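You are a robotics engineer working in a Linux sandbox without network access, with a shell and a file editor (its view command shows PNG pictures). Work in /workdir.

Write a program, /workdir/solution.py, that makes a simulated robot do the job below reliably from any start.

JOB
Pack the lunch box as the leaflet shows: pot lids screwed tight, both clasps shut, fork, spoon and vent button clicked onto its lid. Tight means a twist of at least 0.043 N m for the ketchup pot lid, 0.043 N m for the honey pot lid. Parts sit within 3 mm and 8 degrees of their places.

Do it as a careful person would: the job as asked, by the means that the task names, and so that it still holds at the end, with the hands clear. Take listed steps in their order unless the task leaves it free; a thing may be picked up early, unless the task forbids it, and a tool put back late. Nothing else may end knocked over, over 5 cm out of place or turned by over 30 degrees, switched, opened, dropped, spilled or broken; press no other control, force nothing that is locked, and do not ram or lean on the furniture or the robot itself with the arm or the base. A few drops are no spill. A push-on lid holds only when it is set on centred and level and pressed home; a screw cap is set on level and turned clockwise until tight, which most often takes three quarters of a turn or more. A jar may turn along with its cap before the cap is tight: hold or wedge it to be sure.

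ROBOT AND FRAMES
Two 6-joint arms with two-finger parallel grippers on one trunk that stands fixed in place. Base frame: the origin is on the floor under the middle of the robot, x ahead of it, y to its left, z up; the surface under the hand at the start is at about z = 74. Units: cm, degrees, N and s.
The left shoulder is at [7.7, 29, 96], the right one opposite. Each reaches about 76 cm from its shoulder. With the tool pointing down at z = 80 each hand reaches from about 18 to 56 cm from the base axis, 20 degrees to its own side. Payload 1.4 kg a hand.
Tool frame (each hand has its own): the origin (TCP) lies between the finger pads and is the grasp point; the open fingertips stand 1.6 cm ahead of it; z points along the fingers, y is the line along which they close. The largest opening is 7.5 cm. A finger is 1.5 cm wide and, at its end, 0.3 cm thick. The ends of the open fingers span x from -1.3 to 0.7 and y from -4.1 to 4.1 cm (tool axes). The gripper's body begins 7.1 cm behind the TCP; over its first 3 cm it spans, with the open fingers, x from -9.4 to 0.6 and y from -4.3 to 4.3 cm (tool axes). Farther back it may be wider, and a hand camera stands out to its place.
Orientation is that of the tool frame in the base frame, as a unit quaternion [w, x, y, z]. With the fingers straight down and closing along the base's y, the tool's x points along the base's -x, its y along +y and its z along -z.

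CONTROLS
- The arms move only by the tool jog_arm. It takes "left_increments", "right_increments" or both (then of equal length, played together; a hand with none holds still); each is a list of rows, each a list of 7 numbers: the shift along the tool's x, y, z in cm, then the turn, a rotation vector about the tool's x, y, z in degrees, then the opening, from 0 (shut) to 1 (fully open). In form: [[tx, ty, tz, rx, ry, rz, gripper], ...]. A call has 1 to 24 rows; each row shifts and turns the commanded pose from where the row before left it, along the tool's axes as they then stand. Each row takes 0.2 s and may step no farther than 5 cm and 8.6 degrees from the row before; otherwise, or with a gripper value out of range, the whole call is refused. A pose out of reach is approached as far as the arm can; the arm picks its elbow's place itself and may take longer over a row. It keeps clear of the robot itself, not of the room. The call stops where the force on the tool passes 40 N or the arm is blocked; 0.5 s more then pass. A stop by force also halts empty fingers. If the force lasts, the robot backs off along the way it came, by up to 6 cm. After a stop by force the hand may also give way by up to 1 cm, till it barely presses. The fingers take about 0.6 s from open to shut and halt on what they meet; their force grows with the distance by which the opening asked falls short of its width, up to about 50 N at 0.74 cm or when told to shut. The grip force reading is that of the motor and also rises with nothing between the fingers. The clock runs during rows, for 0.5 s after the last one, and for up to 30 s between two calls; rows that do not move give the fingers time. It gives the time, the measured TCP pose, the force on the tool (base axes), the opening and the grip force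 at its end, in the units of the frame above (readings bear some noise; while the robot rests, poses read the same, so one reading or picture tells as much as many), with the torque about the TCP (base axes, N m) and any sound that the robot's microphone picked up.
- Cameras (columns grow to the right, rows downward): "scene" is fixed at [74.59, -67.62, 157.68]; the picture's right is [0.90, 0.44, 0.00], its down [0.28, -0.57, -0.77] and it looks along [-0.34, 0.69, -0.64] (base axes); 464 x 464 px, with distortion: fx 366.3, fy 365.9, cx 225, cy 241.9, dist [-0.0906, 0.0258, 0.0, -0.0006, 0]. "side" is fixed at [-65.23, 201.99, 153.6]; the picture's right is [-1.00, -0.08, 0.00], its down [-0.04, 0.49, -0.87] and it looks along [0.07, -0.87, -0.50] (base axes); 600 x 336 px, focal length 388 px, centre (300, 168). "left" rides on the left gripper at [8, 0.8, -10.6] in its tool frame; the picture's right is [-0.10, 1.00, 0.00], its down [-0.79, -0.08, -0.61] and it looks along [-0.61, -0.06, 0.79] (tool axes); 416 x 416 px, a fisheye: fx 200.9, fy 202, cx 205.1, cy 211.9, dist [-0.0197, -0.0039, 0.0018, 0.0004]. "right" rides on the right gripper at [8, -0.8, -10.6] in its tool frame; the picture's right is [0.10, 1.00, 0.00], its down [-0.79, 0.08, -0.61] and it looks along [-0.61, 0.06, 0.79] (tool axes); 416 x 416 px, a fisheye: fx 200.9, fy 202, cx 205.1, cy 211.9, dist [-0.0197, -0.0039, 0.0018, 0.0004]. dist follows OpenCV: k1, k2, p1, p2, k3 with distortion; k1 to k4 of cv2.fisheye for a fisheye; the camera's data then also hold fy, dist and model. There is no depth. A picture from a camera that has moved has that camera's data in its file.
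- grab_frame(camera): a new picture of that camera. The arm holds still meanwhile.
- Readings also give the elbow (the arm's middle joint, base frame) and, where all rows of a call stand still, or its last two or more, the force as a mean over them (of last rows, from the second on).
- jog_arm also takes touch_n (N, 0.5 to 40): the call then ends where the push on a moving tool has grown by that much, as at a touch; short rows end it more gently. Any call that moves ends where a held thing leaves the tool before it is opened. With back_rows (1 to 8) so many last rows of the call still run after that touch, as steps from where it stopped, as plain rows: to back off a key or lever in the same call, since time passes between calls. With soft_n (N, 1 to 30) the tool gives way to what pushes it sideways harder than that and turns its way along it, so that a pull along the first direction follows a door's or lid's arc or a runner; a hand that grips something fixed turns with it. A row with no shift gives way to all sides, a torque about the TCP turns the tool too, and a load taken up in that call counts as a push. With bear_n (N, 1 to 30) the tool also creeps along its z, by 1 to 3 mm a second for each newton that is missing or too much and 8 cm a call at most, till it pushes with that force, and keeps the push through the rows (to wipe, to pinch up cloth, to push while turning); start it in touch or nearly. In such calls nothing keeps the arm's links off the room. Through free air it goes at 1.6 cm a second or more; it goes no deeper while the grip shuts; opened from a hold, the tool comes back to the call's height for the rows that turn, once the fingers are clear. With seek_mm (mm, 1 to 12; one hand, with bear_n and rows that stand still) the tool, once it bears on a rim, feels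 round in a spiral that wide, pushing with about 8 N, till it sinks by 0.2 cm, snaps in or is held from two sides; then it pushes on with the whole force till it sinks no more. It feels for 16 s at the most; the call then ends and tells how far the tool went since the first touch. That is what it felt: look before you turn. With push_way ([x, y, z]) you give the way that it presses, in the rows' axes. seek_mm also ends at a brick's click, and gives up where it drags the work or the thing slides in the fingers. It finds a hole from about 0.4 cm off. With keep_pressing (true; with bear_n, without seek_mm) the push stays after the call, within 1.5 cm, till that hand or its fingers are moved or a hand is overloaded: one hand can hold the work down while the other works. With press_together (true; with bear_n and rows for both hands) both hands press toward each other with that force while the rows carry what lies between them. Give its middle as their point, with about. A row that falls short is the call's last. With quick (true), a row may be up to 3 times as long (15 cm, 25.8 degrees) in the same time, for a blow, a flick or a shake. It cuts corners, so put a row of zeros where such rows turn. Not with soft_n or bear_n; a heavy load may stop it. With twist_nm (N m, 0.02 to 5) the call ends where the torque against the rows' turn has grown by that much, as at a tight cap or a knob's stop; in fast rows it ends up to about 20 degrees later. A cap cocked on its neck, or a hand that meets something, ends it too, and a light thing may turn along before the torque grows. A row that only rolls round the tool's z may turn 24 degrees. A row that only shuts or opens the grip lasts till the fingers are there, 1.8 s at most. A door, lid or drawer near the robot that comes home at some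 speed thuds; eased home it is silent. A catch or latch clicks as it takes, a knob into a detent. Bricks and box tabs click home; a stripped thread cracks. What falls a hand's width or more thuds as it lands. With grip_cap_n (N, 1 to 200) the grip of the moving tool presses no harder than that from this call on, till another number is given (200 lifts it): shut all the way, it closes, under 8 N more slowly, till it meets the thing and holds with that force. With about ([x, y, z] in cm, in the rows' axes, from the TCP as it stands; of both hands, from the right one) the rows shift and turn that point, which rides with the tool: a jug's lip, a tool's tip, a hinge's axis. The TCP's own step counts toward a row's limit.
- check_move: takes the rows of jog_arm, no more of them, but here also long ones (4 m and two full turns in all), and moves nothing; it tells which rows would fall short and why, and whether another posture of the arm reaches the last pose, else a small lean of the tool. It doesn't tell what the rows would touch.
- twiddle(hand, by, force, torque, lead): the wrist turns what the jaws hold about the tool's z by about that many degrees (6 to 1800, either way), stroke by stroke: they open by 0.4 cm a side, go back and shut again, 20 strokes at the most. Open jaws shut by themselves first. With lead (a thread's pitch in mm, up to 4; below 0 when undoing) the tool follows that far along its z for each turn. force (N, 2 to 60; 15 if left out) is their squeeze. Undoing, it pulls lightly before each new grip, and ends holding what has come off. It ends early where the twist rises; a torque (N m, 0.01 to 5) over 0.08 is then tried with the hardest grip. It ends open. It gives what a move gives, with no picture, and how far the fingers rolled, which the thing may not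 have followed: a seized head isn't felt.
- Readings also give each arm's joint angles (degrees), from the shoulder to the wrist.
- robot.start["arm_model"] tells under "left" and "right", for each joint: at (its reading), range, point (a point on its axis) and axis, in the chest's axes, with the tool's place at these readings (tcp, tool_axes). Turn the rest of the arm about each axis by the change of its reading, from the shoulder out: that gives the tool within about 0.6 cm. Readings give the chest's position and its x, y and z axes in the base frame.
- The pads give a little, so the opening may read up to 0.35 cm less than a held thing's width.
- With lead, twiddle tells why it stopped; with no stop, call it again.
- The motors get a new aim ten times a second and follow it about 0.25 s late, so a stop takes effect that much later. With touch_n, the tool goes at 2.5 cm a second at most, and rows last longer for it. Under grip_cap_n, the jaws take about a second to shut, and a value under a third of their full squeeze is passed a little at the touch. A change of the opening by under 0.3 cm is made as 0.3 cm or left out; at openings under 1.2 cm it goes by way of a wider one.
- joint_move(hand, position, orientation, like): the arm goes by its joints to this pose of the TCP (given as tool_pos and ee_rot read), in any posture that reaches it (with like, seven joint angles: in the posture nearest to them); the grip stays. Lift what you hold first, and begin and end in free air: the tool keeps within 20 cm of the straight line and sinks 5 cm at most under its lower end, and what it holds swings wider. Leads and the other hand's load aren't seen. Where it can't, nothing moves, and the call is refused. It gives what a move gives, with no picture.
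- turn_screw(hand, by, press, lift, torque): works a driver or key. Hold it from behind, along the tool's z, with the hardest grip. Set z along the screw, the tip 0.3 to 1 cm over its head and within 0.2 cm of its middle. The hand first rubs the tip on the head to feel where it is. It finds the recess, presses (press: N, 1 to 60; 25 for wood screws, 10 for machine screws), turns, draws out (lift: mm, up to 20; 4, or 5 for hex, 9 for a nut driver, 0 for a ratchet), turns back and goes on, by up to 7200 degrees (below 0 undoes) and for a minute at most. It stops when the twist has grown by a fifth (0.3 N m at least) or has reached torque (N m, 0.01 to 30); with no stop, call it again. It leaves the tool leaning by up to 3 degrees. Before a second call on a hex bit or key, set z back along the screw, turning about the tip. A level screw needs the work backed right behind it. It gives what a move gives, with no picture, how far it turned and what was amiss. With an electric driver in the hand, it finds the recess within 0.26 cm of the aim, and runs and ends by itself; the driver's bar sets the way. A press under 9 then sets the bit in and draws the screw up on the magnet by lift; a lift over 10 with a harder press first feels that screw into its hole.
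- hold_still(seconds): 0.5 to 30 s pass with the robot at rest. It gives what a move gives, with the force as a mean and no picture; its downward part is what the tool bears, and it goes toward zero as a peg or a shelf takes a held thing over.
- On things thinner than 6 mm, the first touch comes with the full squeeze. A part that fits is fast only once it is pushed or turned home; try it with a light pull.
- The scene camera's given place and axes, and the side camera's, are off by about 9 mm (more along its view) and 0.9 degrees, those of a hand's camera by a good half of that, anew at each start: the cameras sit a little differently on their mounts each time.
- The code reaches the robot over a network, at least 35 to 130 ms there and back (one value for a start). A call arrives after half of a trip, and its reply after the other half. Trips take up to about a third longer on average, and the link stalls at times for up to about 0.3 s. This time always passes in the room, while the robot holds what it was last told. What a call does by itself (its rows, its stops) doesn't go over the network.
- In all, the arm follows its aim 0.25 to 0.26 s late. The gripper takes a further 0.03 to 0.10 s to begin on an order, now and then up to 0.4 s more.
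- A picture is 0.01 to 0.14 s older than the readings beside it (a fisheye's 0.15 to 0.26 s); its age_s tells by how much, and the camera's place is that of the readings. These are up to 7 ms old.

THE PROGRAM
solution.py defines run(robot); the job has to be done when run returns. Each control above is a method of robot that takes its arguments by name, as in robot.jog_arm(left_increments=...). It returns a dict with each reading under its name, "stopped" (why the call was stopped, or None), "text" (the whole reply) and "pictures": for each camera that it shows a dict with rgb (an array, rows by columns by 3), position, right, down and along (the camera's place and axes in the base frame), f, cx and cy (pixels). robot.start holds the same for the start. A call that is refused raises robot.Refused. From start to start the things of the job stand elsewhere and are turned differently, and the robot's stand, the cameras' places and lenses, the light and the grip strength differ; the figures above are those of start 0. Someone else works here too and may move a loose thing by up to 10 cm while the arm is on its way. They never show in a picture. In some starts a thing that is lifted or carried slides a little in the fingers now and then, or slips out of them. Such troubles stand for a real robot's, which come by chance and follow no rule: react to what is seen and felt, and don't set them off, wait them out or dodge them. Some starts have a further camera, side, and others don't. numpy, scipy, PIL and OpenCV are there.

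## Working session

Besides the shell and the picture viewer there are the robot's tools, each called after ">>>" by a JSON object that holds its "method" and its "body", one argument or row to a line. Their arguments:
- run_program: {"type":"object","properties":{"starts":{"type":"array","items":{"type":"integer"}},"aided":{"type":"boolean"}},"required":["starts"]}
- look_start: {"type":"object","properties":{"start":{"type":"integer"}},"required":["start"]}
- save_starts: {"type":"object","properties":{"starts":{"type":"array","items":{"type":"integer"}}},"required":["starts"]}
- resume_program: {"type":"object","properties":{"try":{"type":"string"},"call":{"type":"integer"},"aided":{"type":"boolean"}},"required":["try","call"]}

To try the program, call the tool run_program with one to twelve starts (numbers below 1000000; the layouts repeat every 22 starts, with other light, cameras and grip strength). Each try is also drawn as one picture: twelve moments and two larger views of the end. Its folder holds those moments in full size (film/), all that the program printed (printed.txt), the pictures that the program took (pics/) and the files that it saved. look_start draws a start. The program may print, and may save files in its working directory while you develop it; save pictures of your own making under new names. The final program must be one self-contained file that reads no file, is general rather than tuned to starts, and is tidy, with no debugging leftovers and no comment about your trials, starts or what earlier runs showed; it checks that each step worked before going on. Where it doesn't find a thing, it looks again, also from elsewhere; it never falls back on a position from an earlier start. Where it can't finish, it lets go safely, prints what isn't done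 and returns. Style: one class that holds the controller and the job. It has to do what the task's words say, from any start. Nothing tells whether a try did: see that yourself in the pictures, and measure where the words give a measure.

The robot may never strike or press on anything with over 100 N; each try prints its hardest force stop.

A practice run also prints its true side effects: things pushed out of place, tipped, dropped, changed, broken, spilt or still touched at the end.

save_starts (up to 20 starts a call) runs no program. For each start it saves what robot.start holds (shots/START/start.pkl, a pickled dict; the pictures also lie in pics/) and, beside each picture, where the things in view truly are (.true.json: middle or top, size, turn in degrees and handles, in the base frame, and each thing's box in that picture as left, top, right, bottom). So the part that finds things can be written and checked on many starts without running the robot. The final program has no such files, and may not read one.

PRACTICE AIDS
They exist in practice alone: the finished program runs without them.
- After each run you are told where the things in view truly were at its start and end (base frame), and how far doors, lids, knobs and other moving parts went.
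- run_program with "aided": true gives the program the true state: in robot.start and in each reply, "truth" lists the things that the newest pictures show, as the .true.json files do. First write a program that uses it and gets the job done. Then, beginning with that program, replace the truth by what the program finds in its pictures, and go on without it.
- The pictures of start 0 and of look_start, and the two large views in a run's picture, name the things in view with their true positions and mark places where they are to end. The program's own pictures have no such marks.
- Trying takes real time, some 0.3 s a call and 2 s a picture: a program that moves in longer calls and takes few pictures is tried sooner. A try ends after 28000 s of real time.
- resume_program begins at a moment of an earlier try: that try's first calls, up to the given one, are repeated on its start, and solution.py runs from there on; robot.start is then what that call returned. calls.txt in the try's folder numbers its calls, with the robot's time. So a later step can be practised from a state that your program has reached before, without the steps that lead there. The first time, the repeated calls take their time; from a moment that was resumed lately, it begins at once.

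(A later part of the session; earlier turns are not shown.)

```bash
cd /workdir && cat src/d_control.py src/j_handle.py
```

```text
class LunchPacker:
    """Drives both arms by what their cameras show, and packs the box step by step."""

    def __init__(self, robot):
        self.robot = robot
        self.arms = [Record(hand=hand, slots=slice(30 * i, 30 * i + 30), mount=nominal_mount(hand), q=None,
                            way=np.zeros(6), play=JOINT_PLAY.copy(), moves=0, opening=WIDEST, held=None,
                            gains=np.ones(3), home=True)
                     for i, hand in enumerate(SIDE)]
        self.state = np.r_[ERRORS_MEAN.ravel(), ERRORS_MEAN.ravel()]
        self.doubt = np.diag(np.r_[ERRORS_SPREAD.ravel(), ERRORS_SPREAD.ravel(), np.ones(6)] ** 2)
        self.box, self.parts, self.mat = thing("box", None), [], None
        self.clicks, self.clasps, self.lid_on = 0, {1: CLASP_OPEN, -1: CLASP_OPEN}, []
        self.steps, self.doubtful, self.station, self.surveys, self.sweeps = list(STEPS), [], None, 0, 0
        self.read(robot.start)
        for arm in self.arms:
            arm.aim = arm.q.copy()

    # ------------------------------------------------------------ moving

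    def read(self, reply):
        self.reply = reply
        self.clicks += reply["text"].lower().count("click")
        for arm in self.arms:
            w, *xyz = reply[arm.hand + "_ee_rot"]
            T = pose(reply[arm.hand + "_tool_pos"], Rotation.from_quat([*xyz, w]).as_matrix())
            q = np.delete(reply[arm.hand + "_joint angles"], 2)
            J = jacobian(arm.hand, q) / READING_NOISE[:, None]
            q += np.linalg.solve(J.T @ J + np.eye(6) / 0.035 ** 2, J.T @ (gap(T, forward(arm.hand, q)) / READING_NOISE))
            if arm.q is not None:
                arm.way = np.clip(arm.way + (q - arm.q) / 0.2, -1, 1)
            arm.q, arm.width = q, reply[arm.hand + "_width"]
            arm.force = np.array(reply.get(arm.hand + "_mean force", reply[arm.hand + "_wrist_force"]))

    def errors(self, arm):
        return self.state[arm.slots].reshape(5, 6)

    def tool(self, arm):
        """The true pose of the tool, as far as it is known."""
        return true_tool(arm.hand, arm.q, arm.way, self.errors(arm))

    def joints(self, arm, T, margin=0.0):
        """The joint readings for a true tool pose; None where it is out of reach."""
        q = true_joints(arm.hand, T, self.errors(arm))
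        return q if q is not None and allowed(q, margin) else None

    @staticmethod
    def rows(arm, aims):
        """The rows that take the arm's command through these joint angles."""
        rows = []
        for aim in np.clip(np.reshape(aims, (-1, 6)), JOINT_LOW - 3, JOINT_HIGH + 1):
            step = gap(forward(arm.hand, aim), forward(arm.hand, arm.aim))
            count = int(max(norm(step[:3]) / 4.6, norm(step[3:]) / 8.0)) + 1
            poses = [forward(arm.hand, q) for q in np.linspace(arm.aim, aim, count + 1)]
            rows += map(increment, poses, poses[1:])
            arm.aim = aim
        return rows

    def send(self, *moves, rest=2, alarms=4, **options):
        """Plays (arm, joint aims) pairs together; tells whether the robot stopped early.

        Where the robot reports that the held thing has left, the fingers are shut anew to feel whether it has.
        """
        plans = [(arm, self.rows(arm, aims)) for arm, aims in moves]
        count = max(len(rows) for _, rows in plans) + rest
        for first in range(0, count, 24):
            self.read(self.robot.jog_arm(**options, **{
                arm.hand + "_increments": [row + [float(np.clip(arm.opening / WIDEST, 0, 1))]
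                                           for row in (rows + [[0.0] * 6] * count)[first:min(first + 24, count)]]
                for arm, rows in plans}))
            stopped = self.reply["stopped"] or "out of reach" in self.reply["text"]
            for arm, aims in moves:
                if stopped:
                    arm.aim, arm.moves = arm.q.copy(), 0
                if arm.held and not arm.opening and arm.width < arm.held.narrowest:
                    self.lose(arm)
                if "left the tool" in str(stopped) and alarms:
                    self.send((arm, []), rest=5, alarms=0)
                    ahead = aims[np.argmin(norm(np.subtract(aims, arm.q))):] if len(aims) else []
                    return self.send((arm, ahead), rest=rest, alarms=alarms - 1, **options)
            if stopped:
                return True
        return False

    def too_near(self, arm, poses):
        """Whether the robot would hold the hand back from its own body on the way through these true poses."""
        poses = [forward(arm.hand, arm.aim)] + [forward(arm.hand, rough_joints(arm.hand, T, self.errors(arm))) for T in poses]
        rows = [row + [arm.opening / WIDEST] for row in map(increment, poses, poses[1:])]
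        return "robot's body" in self.robot.check_move(**{arm.hand + "_increments": rows})["text"]

    def lose(self, arm):
        part, arm.held = arm.held, None
        if part is not self.box:
            part.T = self.tool(arm) @ part.in_hand
        raise LookupError(f"the {part.name} has slipped out of the fingers")

    def led(self, arm, path):
        """Joint aims that run ahead of the path by what the joints' friction holds back."""
        aims, last, lead = [], arm.q, np.clip(arm.aim - arm.q, -arm.play, arm.play)
        slack, way = self.errors(arm)[2], arm.way
        for q in path:
            change = q - slack * way - last
            moves = np.abs(change) > 0.08
            way = np.where(moves, np.sign(change), way)
            lead = np.where(moves, way * arm.play, lead)
            last = np.where(moves, q - slack * way, last)
            aims.append(last + lead)
        arm.expected = last
        return aims

    def line(self, arm, start, end, pace):
        """Joint angles along a straight line of the tool, easing off at both ends."""
        first, last = (true_joints(arm.hand, T, self.errors(arm)) for T in (start, end))
        if last is None:
            raise RuntimeError("a place is out of reach")
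        first = arm.q if first is None else first
        speeds = np.full(6, min(3 * pace, 7))
        speeds[2] = min(speeds[2], 0.13 * (min(first[2], last[2]) - 12))  # a straight elbow is hard to steer
        count = int(max(norm(end[:3, 3] - start[:3, 3]) / pace, np.abs((last - first) / speeds).max())) + 1
        count += count // 3
        path = []
        for k in range(1, count + 1):
            part = k / count - 0.25 * np.sin(2 * np.pi * k / count) / np.pi
            blend = first + (last - first) * part
            T = true_tool(arm.hand, blend, 0, self.errors(arm))
            T[:3, 3] = start[:3, 3] + (end[:3, 3] - start[:3, 3]) * part
            q = self.joints(arm, T)
            path.append(blend if q is None else q)
        return path

    def route(self, arm, poses, pace):
        path, start = [], self.tool(arm)
        for end in poses:
            path += self.line(arm, start, end, pace)
            start = end
        return arm, self.led(arm, path)

    def go(self, arm, *poses, pace=3.0, **options):
        """Moves the tool through true poses, `pace` cm to a row."""
        return self.send(self.route(arm, poses, pace), **options)

    def glide(self, arm, *poses, pace=4.5):
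        """Moves through free air, and learns from where the arm comes to rest how it trails its command."""
        start = arm.q.copy()
        if self.go(arm, *poses, pace=pace, rest=2 if self.joints(arm, poses[-1])[2] > 50 else 4):
            self.send((arm, []), rest=5)
            if self.go(arm, *poses[-2:], pace=1.5) and norm(gap(self.tool(arm), poses[-1])[:3]) > 2:
                raise LookupError("something is in the hand's way")
        miss = np.clip(arm.q - arm.expected, -1.5, 1.5)
        arm.moves += 1
        arm.aim = arm.aim + miss / min(arm.moves, 6)
        if arm.moves > 3:
            far = np.abs(arm.q - start) > 3
            arm.play = np.clip(arm.play - 0.1 * miss * arm.way * far, 0.5 * JOINT_PLAY, 1.8 * JOINT_PLAY)

    def back_off(self, arm, height):
        """Lifts the tool after it has borne on something, which leaves it unknown how the arm trails its command."""
        T = self.within_reach(arm, moved(self.tool(arm), height * Z))
        for _ in range(3):
            arm.moves = 0
            self.glide(arm, T, pace=0.7)
            if abs(self.above(arm, T, TIP * Z)) < 0.3:
                return

    def nudge(self, arm, change):
        """Turns joints by small angles, taking up their friction; the others are eased so that they stay put."""
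        start, way, lead = arm.q.copy(), np.sign(change), arm.aim - arm.q
        ahead = np.maximum(0.85 * np.abs(change), 0.1) + np.clip(lead * way, 0.5 * arm.play, 2.5 * arm.play + 0.5)
        self.send((arm, [arm.q + np.where(way, way * ahead, np.clip(lead, -0.4 * arm.play, 0.4 * arm.play))]), rest=1)
        went = np.sign(arm.q - start) * (np.abs(arm.q - start) > 0.15)  # such joints stand just behind their aims
        arm.aim = arm.aim + 0.4 * np.abs(went) * (arm.q + went * arm.play - arm.aim)

    def shortfall(self, arm, goal, point):
        """How the shoulder and the wrist have to turn to bring a point of the tool where the goal has it."""
        tool = self.tool(arm)
        J = shifted_origin(tool[:3, :3] @ point) @ jacobian(arm.hand, arm.q)
        miss = gap(goal @ pose(point), tool @ pose(point))
        change = np.zeros(6)
        change[[1, 3, 4, 5]] = np.linalg.solve(J[np.ix_([0, 1, 2, 5], [1, 3, 4, 5])], miss[[0, 1, 2, 5]])
        return change, J

    def poise(self, arm, goal, point, tolerance, height=0.45, by=()):
        """Stands the tool just over its goal, so that the shoulder alone can bring it down there.

        A single joint keeps to its arc whatever the friction does, and the wrist trims most finely.
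        """
        q = self.joints(arm, goal)
        if q is None:
            raise RuntimeError("a place is out of reach")
        q[1] += height / jacobian(arm.hand, q)[2, 1]
        self.go(arm, *by, true_tool(arm.hand, q, 0, self.errors(arm)), pace=1.3, rest=1)
        self.trim(arm, goal, point, tolerance)

    def trim(self, arm, goal, point, tolerance):
        for count in range(10):
            change, J = self.shortfall(arm, goal, point)
            change[:3] = 0
            change[np.abs(change) * (norm(J[:3].T) + 0.12 * np.abs(J[5])) < tolerance] = 0
            if count and not change.any():
                break
            self.nudge(arm, change)

    def sink(self, arm, goal, point, tries=2, give=np.inf):
        """Brings the tool down by the shoulder, until the joints beyond it give way by that many degrees;
        tells how far over the goal it stays."""
        start = arm.q.copy()
        for _ in range(tries):
            change, J = self.shortfall(arm, goal, point)
            if -0.2 < -change[1] * J[2, 1] < 0.07 or np.abs(arm.q - start)[2:5].max() > give:
                break
            self.nudge(arm, change * (0, 1, 0, 0, 0, 0))
        return self.above(arm, goal, point)

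    def above(self, arm, goal, point):
        return (carry(self.tool(arm), point) - carry(goal, point))[2]

    @staticmethod
    def strain(arm, q, force, point):
        """How far the aims have to lie beyond joint angles q to push with a force at a point of the tool."""
        J = shifted_origin(forward(arm.hand, q)[:3, :3] @ point) @ jacobian(arm.hand, q)
        return np.degrees(J[:3].T @ force) / 100 / STIFFNESS

    def bearing(self, arm, q, force, point):
        """The joint aims with which the arm, standing at q, pushes so in spite of its friction."""
        extra = self.strain(arm, q, force, point)
        return q + extra + np.clip(extra, -arm.play, arm.play)

    def grip(self, arm, opening, rest=2, **options):
        """Eases the joints and moves the fingers."""
        arm.opening = opening
        return self.send((arm, [arm.q]), rest=rest, **options)

    def clutch(self, arm, part):
        """Shuts the fingers on a part, as gently as it needs, and waits until they bear on it and it gives no more.

        The soft parts get time enough in one call, for fingers that are started anew at the touch overshoot.
        """
        squeeze = KINDS[part.name].squeeze
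        for _ in range(4):
            before = arm.width
            self.grip(arm, 0, 4 if squeeze > 10 else 14, grip_cap_n=squeeze)
            if squeeze < 2 or self.reply[arm.hand + "_grasp_force"] > 0.35 * squeeze and (squeeze > 10 or arm.width > before - 0.08):
                return
    # ------------------------------------------------------------ handling the parts

    def among(self, view, part):
        """The view with all that may hide the part as its blockers."""
        near = self.where(part)[:3, 3] if part is not view.arm.held else view.tool[:3, 3]
        blockers = own_body(view)
        for name, T in self.things(part, view.arm.held):
            away = beside(name, carry(inv(T), near))
            if name == "box":
                blockers += [(body, T) for body in BOX_WALLS + BOX_RIBS + self.box_bodies()[1:]]
            elif away < 12 and not (name.endswith("cup") and away < 0):
                blockers += [(body, T) for body in KINDS[name].bodies]
        return Record(**{**vars(view), "blockers": blockers})

    def lowest(self, arm, T):
        points = gripper_points(0.0)
        if arm.held:
            points = np.concatenate([points, carry(arm.held.in_hand, sole(arm.held.name))])
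        return carry(T, points)[:, 2].min()

    def travel(self, arm, T):
        """Takes the tool to T, no higher than it must to clear what lies on the way."""
        here = self.tool(arm)
        way = np.linspace(here[:3, 3], T[:3, 3], 16)
        width = 7 + (KINDS[arm.held.name].size[0] / 2 if arm.held else 0)
        top = max([MAT] + [place[2, 3] + KINDS[name].size[2] for name, place in self.things(arm.held)
                           if beside(name, carry(inv(place), way)).min() < width])
        rises = [top + 2.0 - self.lowest(arm, end) for end in (here, T)]
        poses = [self.within_reach(arm, moved(end, rise * Z)) for end, rise in zip((here, T), rises) if rise > 0.4]
        self.glide(arm, *poses, self.within_reach(arm, T), pace=3.0 if arm.held else 4.5)

    def look_from(self, arm, T):
        """A picture from pose T, or from as much farther ahead as the camera needs to see past the robot's body."""
        T = moved(T, max(ROBOT_FRONT - carry(T, CAMERA_AT)[0], 0) * X)
        if norm(gap(T, self.tool(arm))) > 0.5:
            self.travel(arm, T)
        return self.look(arm)

    def locate(self, part, view):
        """Finds a lying part anew from close by."""
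        if part.packed is not None:
            return self.confirm(part, view)
        if spacing(part.name, part.T, [("box", self.box.T)]) < 8:
            self.sight_box(view)
        views = [self.among(view, part)]
        found = self.fit_lying(part.name, part.T, views, (16, 12, 8, 5, 3))
        if found.support < 0.8:
            found = max([found] + [self.fit_lying(part.name, moved(part.T, rot(angle * Z) @ X), views, (10, 7, 5, 3))
                                   for angle in range(0, 360, 60)], key=rating)
        self.note("locate", part.name, gap(found.T, part.T), lean(found.T), found.support, found.miss, view=view, part=(part.name, found.T))
        if found.support < 0.5:
            raise LookupError(f"the {part.name} is not where it was")
        part.T = found.T

    def inspect(self, part, *views):
        """Finds anew how a part lies in or on the box, if it shows clearly; its height and lean show only in two views."""
        sights = []
        for view in views:
            self.seen = self.seen_box(view)
            into_box, view = inv(self.seen), self.among(view, part)
            view.T, view.blockers = into_box @ view.T, [(body, into_box @ T) for body, T in view.blockers]
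            sights.append((view, KINDS[part.name].bodies))
        spread = (0.5, 0.5, 0.3, 3, 3, 5) if len(views) > 1 else (0.5, 0.5, 0.06, 0.5, 0.5, 5)
        found = fit(sights, part.packed, spread, (10, 7, 5, 3, 2, 2), bloom=BLOOM)
        for view in views: self.note("inspect", part.name, gap(found.T, part.packed), found.support, found.miss, view.support, view=view, part=(part.name, self.box.T @ found.T))
        if found.support > 0.35:
            part.packed = found.T
        return found.support

    def confirm(self, part, *views):
        """Inspects a part that has to be in its place by now."""
        support = self.inspect(part, *views)
        if support <= 0.35:
            part.T, part.packed = self.where(part), None
            raise LookupError(f"the {part.name} is not in its place")
        return support

    def seen_box(self, view):
        """The box's pose as seen from a view, looking farther and farther from where it stood."""
        before = self.doubt.copy()
        for shift in (1.2, 11, 0):
            box = self.sight_box(view)
            if box is not None:
                return box
            self.note("nobox", view.support, view=view)
            self.loosen_box(shift, 3 + shift)
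        self.doubt = before
        raise LookupError("the box is not where it was")

    def measure(self, arm, view, slide, twist=1.5):
        """Finds how the held part sits in the fingers: about as it did, or else where it has slid to."""
        part, view = arm.held, self.among(view, arm.held)
        before, pads, long = view.tool @ part.in_hand, view.tool @ pose(Z), KINDS[part.name].period > 0
        axes = shifted_origin(before[:3, 3] - pads[:3, 3]) @ np.kron(np.eye(2), view.tool[:3, :3])
        leeway = np.array([slide, 0.05 * twist, slide, twist, slide * (40 if long else 8), twist])
        spread, sights = axes @ np.diag(leeway ** 2) @ axes.T, [(view, squashed(part.name, arm.width))]

        def best(starts, spread, reaches):
            return max((fit(sights, start, spread, reaches, before, BLOOM) for start in starts), key=rating)
        tilts = (0, 6, -6) if long and slide > 0.1 else (0,)
        found = best([pads @ pose(turn=tilt * Y) @ inv(pads) @ before for tilt in tilts], spread,
                     (16, 12, 8, 5, 3, 2, 2) if twist > 2 else (8, 5, 3, 2, 2))
        change = gap(found.T, before)
        plain = norm(change[:3]) > 0.2 + slide or found.support < 0.45
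        if plain or found.support < 0.8 or np.abs(np.linalg.solve(axes, change) / leeway).max() > 1.8:
            slid = best([moved(before, -drop * Z) for drop in (0, 0.6, 1.2)],
                        spread + np.diag(np.square([0.1, 0.1, 0.6, 3, 3, 1])), (12, 8, 5, 3, 2, 2))
            self.note("slid?", gap(inv(view.tool) @ slid.T, part.in_hand), rating(slid), rating(found))
            found = slid if rating(slid) > rating(found) + (-0.03 if plain else 0.1) else found
        self.note("measure", part.name, gap(inv(view.tool) @ found.T, part.in_hand), found.support, found.miss,
                  view=view, part=(part.name, found.T))
        if found.support < 0.33:
            raise LookupError(f"the {part.name} does not sit well in the fingers")
        part.in_hand = inv(view.tool) @ found.T

    def permitted(self, part, plan):
        """Whether the robot lets the hand take a part as planned; notes it if not."""
        goal = self.where(part) @ holds(part.name).tools[plan.grip, plan.take]
        if berth(goal) < 4 and self.too_near(plan.arm, [moved(goal, HOVER * Z), goal, moved(goal, (-0.6, 0, -0.2))]):
            self.note("refused", part.name, berth(goal))
            part.refused.append((plan.side, plan.grip, plan.take))
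            return False
        return True

    def allowed_plan(self, part, putting):
        """The easiest plan whose hold the robot allows."""
        for _ in range(80):
            plan = self.plan(part, putting)
            if plan.cost == np.inf:
                break
            if self.permitted(part, plan):
                return plan
        raise RuntimeError(f"the {part.name} is out of reach")

    def approach(self, part, putting):
        """Plans how to take a part and looks at it from over there, until plan and picture agree."""
        ways = holds(part.name)
        for _ in range(4):
            plan, before = self.allowed_plan(part, putting), self.where(part)
            self.note("PLAN", part.name, plan.arm.hand, plan.cost, 180 - lean(ways.grips[plan.grip]), plan.room)
            self.use(plan.arm)
            least = 0.8 if part.packed is None else 0  # the fingers' backs may edge a loose neighbour aside
            plan.arm.opening = min(ways.spans[plan.grip] + max(0.2 + 1.1 * plan.room, least), WIDEST)
            view = self.look_from(plan.arm, moved(before @ ways.tools[plan.grip, plan.take], HOVER * Z))
            if part is self.box:
                self.seen_box(view)
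            else:
                self.locate(part, view)
            effort, room = self.taking(part)
            if norm(gap(self.where(part), before)[:3]) < 2 and room[plan.grip, plan.take] > 0.5 * plan.room \
                    and effort[plan.side, plan.grip, plan.take] < np.inf and self.permitted(part, plan):
                break
        return plan

    def pick(self, part, putting):
        """Takes a part in the way that best suits where it is to go; gives the plan."""
        kind, ways, plan = KINDS[part.name], holds(part.name), self.approach(part, putting)
        arm, T = plan.arm, self.where(part)
        T, grip = T @ ways.turns[plan.take], ways.grips[plan.grip]
        goal = T @ grip
        above = moved(goal, max(kind.size[2] - kind.tips + 0.7, 2) * Z)
        across = [moved(goal, HOVER * Z)] if norm(gap(goal, self.tool(arm))[:2]) > 2 else []
        self.poise(arm, goal, TIP * Z, 0.15, 0.35, by=across + [above])
        if self.sink(arm, moved(goal, 0.05 * Z), TIP * Z) > 0.3 and self.sink(arm, goal, TIP * Z, 3) > 0.45:
            part.refused.append((plan.side, plan.grip, plan.take))
            raise LookupError(f"the fingers do not get down beside the {part.name}")
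        self.note("down", gap(self.tool(arm), goal))
        self.clutch(arm, part)
        self.note("picked", gap(self.tool(arm), goal), arm.width, self.reply[arm.hand + "_grasp_force"])
        span = ways.spans[plan.grip]
        if not max(0.7 * kind.width - 0.3, 0.12) < arm.width < span + 0.7 or self.reply[arm.hand + "_grasp_force"] < 0.35:
            raise LookupError(f"the fingers missed the {part.name}")
        part.in_hand = nudged(inv(grip), gap(inv(self.tool(arm)) @ T, inv(grip)) * (1, 0, 1, 0, 1, 0))
        if ways.skews[plan.grip]:  # the fingers turn it toward square as they close
            turn = ways.skews[plan.grip] * (1 - ramp(arm.width, kind.width, span))
            pivot = pose(carry(grip, TIP * Z))
            part.in_hand = part.in_hand @ pivot @ pose(turn=turn * Z) @ inv(pivot)
        width = min(arm.width, kind.width)
        part.T, part.packed, part.fault, part.refused, arm.held = T, None, np.inf, [], part
        part.narrowest = max(0.45 * width, width - 0.7)
        return plan

    def lift(self, arm, height=4.0):
        self.go(arm, self.within_reach(arm, moved(self.tool(arm), height * Z)), pace=1.8, rest=0)

    def sighted(self, arm, place, slide):
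        """The tool pose that brings the held part to a place in the box, by a new picture of both."""
        view = self.look(arm)
        self.seen = self.seen_box(view)
        self.measure(arm, view, slide)
        return self.seen @ place @ inv(arm.held.in_hand)

    def astray(self, arm, place):
        """How far the held part is from a place in the box."""
        return gap(inv(self.seen) @ self.tool(arm) @ arm.held.in_hand, place)

    def push(self, arm, forces, point, q=None):
        """Pushes down with these forces in turn, one to a row."""
        q = arm.q.copy() if q is None else q
        return self.send((arm, [self.bearing(arm, q, -force * Z, point) for force in forces]), rest=0)

    def release(self, arm, room):
        """Opens the fingers as far as there is room."""
        part = arm.held
        part.T, arm.held = self.tool(arm) @ part.in_hand, None
        self.grip(arm, max(KINDS[part.name].width + 0.25 + min(room, 1.0), 1.25))

    def rise(self, arm, height):
        """Draws the fingers out along their length, and then up until their tips are at a height."""
        if arm.opening > arm.width + 0.12:  # their backs bear on something, which would come along
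            self.grip(arm, arm.width - 0.2)
        out = self.within_reach(arm, self.tool(arm) @ pose(-1.8 * Z))
        self.go(arm, out, self.within_reach(arm, moved(out, max(height - self.lowest(arm, out), 0.5) * Z)), pace=1.5,
                grip_cap_n=200)

    def set_aside(self, part, spot):
        plan = self.pick(part, spot.effort)
        self.lift(plan.arm)
        self.set_down(plan.arm, spot.T @ holds(part.name).turns[plan.put], 1.5 if holds(part.name).square[plan.grip] else 6)
        self.locate(part, self.look_from(plan.arm, self.tool(plan.arm)))

    def set_down(self, arm, T, twist=0.0):
        """Stands the held part at T; given how far it may be twisted in the fingers, looks at it first."""
        part = arm.held
        self.travel(arm, moved(T @ inv(part.in_hand), 2.5 * Z))
        if twist:
            self.measure(arm, self.look(arm), 0.15, twist)
        goal = T @ inv(part.in_hand)
        self.poise(arm, goal, part.in_hand[:3, 3], 0.3 if twist else 0.05, 0.3)
        self.sink(arm, moved(goal, -0.1 * Z), part.in_hand[:3, 3])
        self.release(arm, 1.0)
        self.rise(arm, MAT + 5)
```

```bash
cd /workdir && cat src/e_see.py src/f_views.py src/g_survey.py src/h_find.py
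```

```text
    # ------------------------------------------------------------ seeing

    def look(self, arm):
        picture = self.robot.grab_frame(camera=arm.hand)["pictures"][arm.hand]
        view = make_view(picture, np.eye(4), arm.gains)
        view.held = arm.held and (arm.held.name, arm.held.in_hand)
        view.arm, view.q, view.way, view.width = arm, arm.q.copy(), arm.way.copy(), arm.width
        return self.placed(view)

    def placed(self, view):
        """Gives a view its camera's pose, by the present calibration."""
        view.tool = true_tool(view.arm.hand, view.q, view.way, self.errors(view.arm))
        view.T = view.tool @ view.arm.mount
        view.blockers = own_body(view)
        if view.held:
            view.blockers += [(body, view.tool @ view.held[1]) for body in KINDS[view.held[0]].bodies]
        return view

    def fit_mount(self, arm, views):
        """Finds how the camera sits on the hand from where it sees the fingers."""
        built = nominal_mount(arm.hand)
        lever = shifted_origin(-built[:3, 3])
        sights = [(Record(**{**vars(view), "T": built, "blockers": []}), gripper(round(view.width, 1)))
                  for view in views]
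        found = fit(sights, np.eye(4), lever @ np.diag(MOUNT_SPREAD ** 2) @ lever.T, (16, 10, 6, 4, 3, 2, 2))
        arm.mount = inv(found.T) @ built
        return found

    def box_doubt(self, view):
        """How the unknowns shift the box in a view, and how far off it may therefore be seen."""
        lever = shifted_origin(self.box.T[:3, 3] - view.tool[:3, 3])
        slope = np.zeros((6, len(self.doubt)))
        slope[:, view.arm.slots] = -lever @ error_slopes(view.arm.hand, view.q, view.way)
        slope[:, -6:] = np.eye(6)
        return slope, slope @ self.doubt @ slope.T + lever @ np.diag(POSE_NOISE ** 2) @ lever.T

    def learn(self, view, found):
        """Lets a fit of the box improve both the arm's calibration and the box's pose."""
        slope, spread = self.box_doubt(view)
        gain = self.doubt @ slope.T @ np.linalg.inv(spread)
        step = gain @ gap(found.T, self.box.T)
        self.doubt -= gain @ (spread - found.cov) @ gain.T
        self.state += step[:-6]
        self.box.T = nudged(self.box.T, step[-6:])
    def over(self, arm, point, turn=0.0, pitch=0.0):
        """Tool axes above a point, turned and pitched from the way the arm reaches out to it."""
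        return tool_axes(np.degrees(np.arctan2(point[1] - 30 * SIDE[arm.hand], point[0] - 6)) + turn, pitch)

    def within_reach(self, arm, T, elbow=26):
        """T, drawn back toward the shoulder as far as the arm needs."""
        inward = unit(np.r_[(6, 30 * SIDE[arm.hand]) - T[:2, 3], 0])
        for back in np.arange(0, 40, 1.0):
            q = self.joints(arm, moved(T, back * inward), 2)
            if q is not None and q[2] > elbow:
                return moved(T, back * inward)
        raise RuntimeError("a place is out of reach")

    def vantage(self, arm, point, distance, turn=0.0, pitch=10.0):
        """A tool pose from which the camera sees the point clear of the fingers."""
        axes = self.over(arm, point, turn, pitch)
        return self.within_reach(arm, pose(point - axes @ (CAMERA_AT + distance * unit(Z - 0.25 * X)), axes), 45)

    def home(self, arm):
        return pose((25, 38 * SIDE[arm.hand], 99), tool_axes(0, 0))

    def retire(self, arm):
        if not arm.home:
            self.travel(arm, self.home(arm))
            arm.home = True

    def use(self, arm):
        """Clears the table of the other arm."""
        self.retire(self.arms[arm is self.arms[0]])
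        arm.home = False
    # ------------------------------------------------------------ the first survey

    def balance(self, arm, views):
        """Takes the camera's colour cast out of its pictures, and finds its mount."""
        mean = np.mean([view.picture["rgb"][view.valid].mean(0) for view in views], 0)
        arm.gains = np.array([0.98, 1.0, 0.885]) * mean[1] / mean
        for view in views:
            view.gains = np.float32(arm.gains)
        self.fit_mount(arm, views)
        for view in views:
            self.placed(view)

    def spot_box(self, views):
        """The box's rough pose, up to a half turn; None if it does not show."""
        teal = mapper(views, MAT + 3)(lambda view: tint(view, "teal")) > 0.5
        patch = largest_patch(cv2.morphologyEx(np.uint8(teal), cv2.MORPH_OPEN, np.ones((9, 9))))
        return pose((*patch[0], MAT), patch[1] * Z) if patch and patch[2] > 18 and patch[3] > 10 else None

    def loosen_box(self, shift=3.0, turn=6.0):
        """Forgets exactly where the box stands."""
        self.doubt[-6:] = self.doubt[:, -6:] = 0
        self.doubt[-6:, -6:] = np.diag([shift, shift, 0.02, 0.05, 0.05, turn]) ** 2

    def sight_box(self, view):
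        """Fits the box in a view and learns from it; gives its pose as seen from there, or None."""
        spread = self.box_doubt(self.placed(view))[1]
        view.blockers += [(body, self.where(lid)) for lid in self.named("box lid") for body in [LID_PLATE]
                          if lid.packed is not None and not self.lid_on]
        sights, start = [(view, self.box_bodies() + self.lid_on)], self.box.T
        unsure = np.sqrt(np.diag(spread)[:2])
        if norm(unsure) > 1.5:
            shares = np.linspace(-1, 1, 3 if unsure.max() < 7 else 7)
            trials = [fit(sights, moved(start, (i * unsure[0], j * unsure[1], 0)), spread, (24, 16, 10, 6, 3), start)
                      for i in shares for j in shares]
            start = max(trials, key=lambda found: found.support * found.count).T
        reaches = (16, 12, 8, 6, 4, 3, 2, 2) if norm(unsure) > 0.5 else (5, 3, 2, 2)
        found = fit(sights, start, spread, reaches, self.box.T)
        view.support = found.support, found.count
        far = norm(unsure) > 1.5 or norm(gap(found.T, self.box.T)[:2]) > 1
        if found.support < (0.6 if far else 0.44) or found.count < 40:
            hidden = norm(unsure) < 0.5 and found.length <= 140
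            return self.box.T if hidden else None
        from_tool = inv(view.tool) @ found.T
        self.learn(view, found)
        return self.placed(view).tool @ from_tool

    def box_bodies(self):
        return [BOX_SHELL] + BOX_LUGS + clasp(1, self.clasps[1]) + clasp(-1, self.clasps[-1])

    def calibrate(self, views):
        """Learns the arms' errors from views of the box, the nearest first."""
        views = sorted(views, key=lambda view: norm(view.T[:3, 3] - self.box.T[:3, 3]))
        self.state = np.r_[ERRORS_MEAN.ravel(), ERRORS_MEAN.ravel()]
        for shift in (4.0, 1.0):
            self.doubt = np.diag(np.r_[ERRORS_SPREAD.ravel(), ERRORS_SPREAD.ravel(), np.ones(6)] ** 2)
            self.loosen_box(shift)
            missed = [view for view in views if self.sight_box(view) is None]
            missed = [view for view in missed if self.sight_box(view) is None]
        for view in views:
            self.placed(view)
        return len(missed) < len(views) / 3

    def box_moved(self, views):
        """Whether some view shows the box elsewhere than the others; the more surveys it takes, the more leniently."""
        fits = [fit([(self.placed(view), self.box_bodies())], self.box.T, self.box_doubt(view)[1], (5, 3, 2, 2)) for view in views]
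        self.note("agree", *["%d/%d" % (found.support * 100, found.length) for found in fits])
        return any(found.length > 60 and found.support < 0.6 - 0.13 * self.surveys for found in fits)

    def overview(self, arm):
        """Pictures of the table from high over the arm's side of it."""
        side, views = SIDE[arm.hand], []
        for x, y, turn, pitch in ((34, 40, -10, 0), (51, 43, -15, 14), (54, 28, 0, 18), (47, 10, 0, 14), (35, 10, 10, 0)):
            place = (x, y * side, 97)
            self.glide(arm, self.within_reach(arm, pose(place, self.over(arm, place, turn * side, pitch)), 45))
            views.append(self.look(arm))
        return views

    def circle_box(self, arm):
        """Pictures of the box from postures as different as may be."""
        views = []
        for distance, turn, pitch in ((25, -45, 20), (21, 10, 24), (28, 60, 8), (23, -5, 2)):
            T = self.vantage(arm, self.box.T[:3, 3] + 3 * Z, distance, turn * SIDE[arm.hand], pitch)
            self.glide(arm, self.within_reach(arm, moved(T, max(86 - T[2, 3], 0) * Z), 45))
            views.append(self.look(arm))
        return views

    def sweep_mat(self, arm):
        """Pictures of the arm's half of the mat from nearer by, from other places each time."""
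        views, side = [], SIDE[arm.hand]
        shift = (0, 5, -5)[self.sweeps // 2 % 3]
        self.sweeps += 1
        for along, ahead in ((37, 9), (21, 9), (5, 9), (5, -9), (21, -9), (37, -9)):
            point = self.mat[:3, 3] + rot((heading(self.mat) - 90) * Z) @ (ahead, side * (along + shift), 1)
            T = self.vantage(arm, point, 22, 4 * shift * side, 4 + 0.7 * max(point[0] - 38, 0))
            T = moved(T, (max(ROBOT_FRONT + 6 - T[0, 3], 0), 0, max(87 - T[2, 3], 0)))
            self.glide(arm, self.within_reach(arm, T, 45))
            views.append(self.look(arm))
        self.glide(arm, self.home(arm))
        return views

    def survey(self):
        """Calibrates both arms and finds the mat, the box and the parts."""
        self.send(*[self.route(arm, [self.home(arm)], 4.5) for arm in self.arms])
        wide, near, spots = [], [], []
        self.surveys += 1
        for arm in self.arms[::-1]:
            views = self.overview(arm)
            self.balance(arm, views)
            wide += views
            self.box.T = self.spot_box(views)
            if self.box.T is None:
                raise LookupError("the box is not to be seen")
            spots.append(self.box.T[:3, 3])
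            near += self.circle_box(arm)
            self.glide(arm, self.home(arm))
        self.box.T = pose(np.mean(spots, 0), self.box.T[:3, :3])
        if not self.calibrate(wide + near) or self.box_moved(wide + near):
            raise LookupError("the pictures of the box do not agree")
        self.find_mat(wide + near)
        if self.ring_end(wide + near) < 0:
            self.box.T = self.box.T @ pose(turn=180 * Z)
        near = self.sweep_mat(self.arms[0]) + self.sweep_mat(self.arms[1])
        if self.box_moved(near):
            raise LookupError("the box has been moved")
        parts = [thing(step.name, None) for step in STEPS]
        missing = self.search(parts, wide + near)
        if missing:
            raise LookupError("not to be seen: " + ", ".join(part.name for part in missing))
        first, second = (part.T for part in parts if part.name == "divider")
        self.parts = parts + [thing("rack", pose((*(first + second)[:2, 3] / 2, MAT), heading(first) * Z))]

    def look_again(self):
        """Finds the box and the loose parts anew, after something has moved."""
        views = []
        for arm in self.arms:
            views += self.overview(arm) + self.sweep_mat(arm)
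        nearest = sorted(views, key=lambda view: norm(view.T[:3, 3] - self.box.T[:3, 3]))[:4]
        spot = self.spot_box(views) if self.sight_box(nearest[0]) is None else None
        if spot is not None:
            self.box.T = pose(spot[:3, 3], (heading(self.box.T) + wrapped(heading(spot) - heading(self.box.T), 180)) * Z)
            self.loosen_box()
        for view in nearest:
            self.seen_box(view)
        for part in self.search([part for part in self.loose() if part.name != "rack"], views):
            self.note("missing", part.name, part.T[:3, 3])
            local = inv(self.box.T) @ part.T
            if part.step and beside("box", local[:3, 3]) < 0:
                part.packed = pose((*local[:2, 3], part.step.place[2, 3]), heading(local) * Z)

    def named(self, name):
        return [part for part in self.parts if part.name == name]

    def loose(self):
        return [part for part in self.parts if part.packed is None]
    # ------------------------------------------------------------ finding the parts

    def find_mat(self, views):
        def beige(view):
            red, green, blue = channels(view)
            warmth = (red - blue) / (green + 1)
            return np.where((np.abs(warmth - 0.08) < 0.24) & (red > 0.85 * green), ramp(warmth, 0.0, 0.15), 0.5)
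        self.mat = next(candidates("mat", mapper(views, MAT)(beige), np.arange(78, 102, 0.5)), None)
        if self.mat is None:
            raise LookupError("the mat is not to be seen")

    def off_mat(self, points):
        return beside("mat", carry(inv(self.mat), points))

    def ring_end(self, views):
        """Above zero if the rings lie toward the box's x, below zero if they lie the other way."""
        angles = np.radians(np.arange(0, 360, 10))
        circle = np.c_[np.cos(angles), np.sin(angles), 0 * angles]
        total = 0.0
        for view in views:
            eye = view.T[:3, 3]
            walls = [(body, self.box.T) for body in BOX_WALLS] + view.blockers
            for end in (1, -1):
                rings = carry(self.box.T, [np.concatenate([circle * radius + (7.8 * end, side, 0.6) for side in (3.6, -3.6)])
                                           for radius in np.arange(1.7, 2.9, 0.1)])
                pixels = project(view, rings)
                free = np.min([entry(body, T, eye, unit(rings[6] - eye)) for body, T in walls], 0) > norm(rings[6] - eye)
                shade = np.log(sample(channels(view)[1], pixels) + 5)
                ridge = np.minimum(np.abs(np.diff(shade, 2, 0)).sum(0), 0.6)[free & in_picture(view, pixels[6])]
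                total += end * ridge.mean() if len(ridge) > 20 else 0
        return total

    def rests(self, name, T):
        """The poses in which a part may lie at T, flat or leaning on the mat's edge, and how unsure each is."""
        level = pose((*T[:2, 3], 0), heading(T) * Z)
        if name == "divider":
            return [(moved(level, (MAT + 0.5) * Z), np.array([1, 1, 0.15, 0.5, 0.5, 8]))]
        points, planes = carry(level, sole(name)), []
        outside = self.off_mat(points)
        rows = np.c_[np.ones(len(points)), (points - level[:3, 3])[:, :2]]
        for edge in (0, 0.8, -0.8):
            ground = np.where(outside < edge, MAT, TABLE)
            plane = ground[0] * X if np.ptp(ground) == 0 else linprog(X, -rows, -ground, bounds=(None, None)).x
            if all(norm((plane - other) * (1, 8, 8)) > 0.5 for other in planes):
                planes.append(plane)
        return [(pose((*T[:2, 3], z), rot(np.degrees([dy, -dx, 0])) @ level[:3, :3]),
                 np.array([1, 1, 0.2, 5, 5, 8] if np.hypot(dx, dy) > 0.01 else [1, 1, 0.1, 0.5, 0.5, 8]))
                for z, dx, dy in planes if np.hypot(dx, dy) < 0.7] or [(moved(level, MAT * Z), np.array([1, 1, 0.4, 5, 5, 8]))]

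    def fit_lying(self, name, T, views, reaches):
        """Fits a part that lies near T, in whichever way of resting suits the pictures best."""
        sights = [(view, KINDS[name].bodies) for view in views]
        prior, spread = self.rests(name, T)[0]
        T = fit(sights, T, spread + (0, 0, 0.1, 0, 0, 0), reaches, prior).T
        found = max((fit(sights, prior, spread, (5, 3, 2, 2), bloom=BLOOM) for prior, spread in self.rests(name, T)), key=rating)
        found.T[2, 3] += max(TABLE - carry(found.T, sole(name))[:, 2].min(), 0)
        return found

    def showing(self, views, point, count):
        """The nearest views in which nothing known hides the point."""
        def shows(view):
            way = point - view.T[:3, 3]
            return in_picture(view, project(view, point[None]))[0] and all(
                entry(body, T, view.T[:3, 3], unit(way)[None])[0] > norm(way) for body, T in view.blockers)
        return sorted(filter(shows, views), key=lambda view: norm(point - view.T[:3, 3]))[:count]

    def examine(self, name, T, views):
        """Fits a kind near T in several views, and rates how much it looks the part."""
        bodies = KINDS[name].bodies
        views = self.showing(views, carry(T, KINDS[name].size[2] * 0.7 * Z), 6)
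        if len(views) < 2:
            return thing(name, T)
        T = self.fit_lying(name, T, views, (10, 7, 5, 3)).T
        ratings = [rating(fit([(view, bodies)], T, (0.12, 0.12, 0.05, 0.5, 0.5, 0.5), (3, 2))) for view in views]
        afloat = max(min(abs(T[2, 3] - prior[2, 3]) for prior, _ in self.rests(name, T)) - 0.2, 0)
        return thing(name, T, np.mean(ratings) / (1 + (afloat / 0.7) ** 2))

    def sightings(self, names, views, known):
        """All that may be a part of one of these names, apart from the known things."""
        level, found = None, []
        for name in sorted(set(names), key=lambda name: KINDS[name].size[2]):
            kind = KINDS[name]
            if level != round(0.7 * kind.size[2]):
                level = round(0.7 * kind.size[2])
                average = mapper(views, MAT + level)
            votes = average(lambda view: tint(view, kind.colour))
            others = [other for other in known if (name, other.name) != ("divider", "rack")]
            places = [T for T in candidates(name, votes, range(0, 180 if kind.period else 1, 5))
                      if self.off_mat(T[:3, 3]) < 16 and not any(overlaps(other, name, T) for other in others)]
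            found += [self.examine(name, self.rests(name, T)[0][0] @ pose(turn=turn * Z), views)
                      for T in places[:12 if kind.colour in ("yellow", "cream", "amber") else 3 + 2 * names.count(name)]
                      for turn in ((0, 180) if kind.period == 360 else (0,))]
        return found

    def search(self, parts, views):
        """Finds the parts outside the box, for choice where they were or near there; gives the missing ones."""
        for view in views:
            self.placed(view).blockers.append((BOX_SHELL, self.box.T))
        known, wanted, found = [self.box] + self.named("rack"), [], []
        for part in parts:
            if part.T is not None:
                found.append(self.examine(part.name, part.T, views))
                if found[-1].rating > 0.6 and norm(gap(found[-1].T, part.T)[:2]) < 2:
                    part.T = found.pop().T
                    known.append(part)
                    continue
            wanted.append(part)
        spots = []
        for seen in sorted(found + self.sightings([part.name for part in wanted], views, known), key=lambda seen: -seen.rating):
            spot = next((spot for spot in spots if overlaps(next(iter(spot.values())), seen.name, seen.T)), None)
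            if spot is None:
                spots.append({seen.name: seen})
            else:
                spot.setdefault(seen.name, seen)

        def likelihood(part, spot):
            seen = spot.get(part.name)
            if seen is None or part.T is None:
                return seen.rating if seen else 0
            return seen.rating * (0.8 - 0.3 * ramp(norm(gap(seen.T, part.T)[:2]), 12, 25))
        ratings = np.reshape([likelihood(part, spot) for part in wanted for spot in spots], (len(wanted), len(spots)))
        ratings[ratings < 0.27] = 0
        matches = {i: k for i, k in zip(*linear_sum_assignment(-ratings)) if ratings[i, k]}
        for i, k in matches.items():
            self.note("found", wanted[i].name, spots[k][wanted[i].name].T[:3, 3], spots[k][wanted[i].name].rating)
            wanted[i].T, wanted[i].refused = spots[k][wanted[i].name].T, []
        return [part for i, part in enumerate(wanted) if i not in matches]
```

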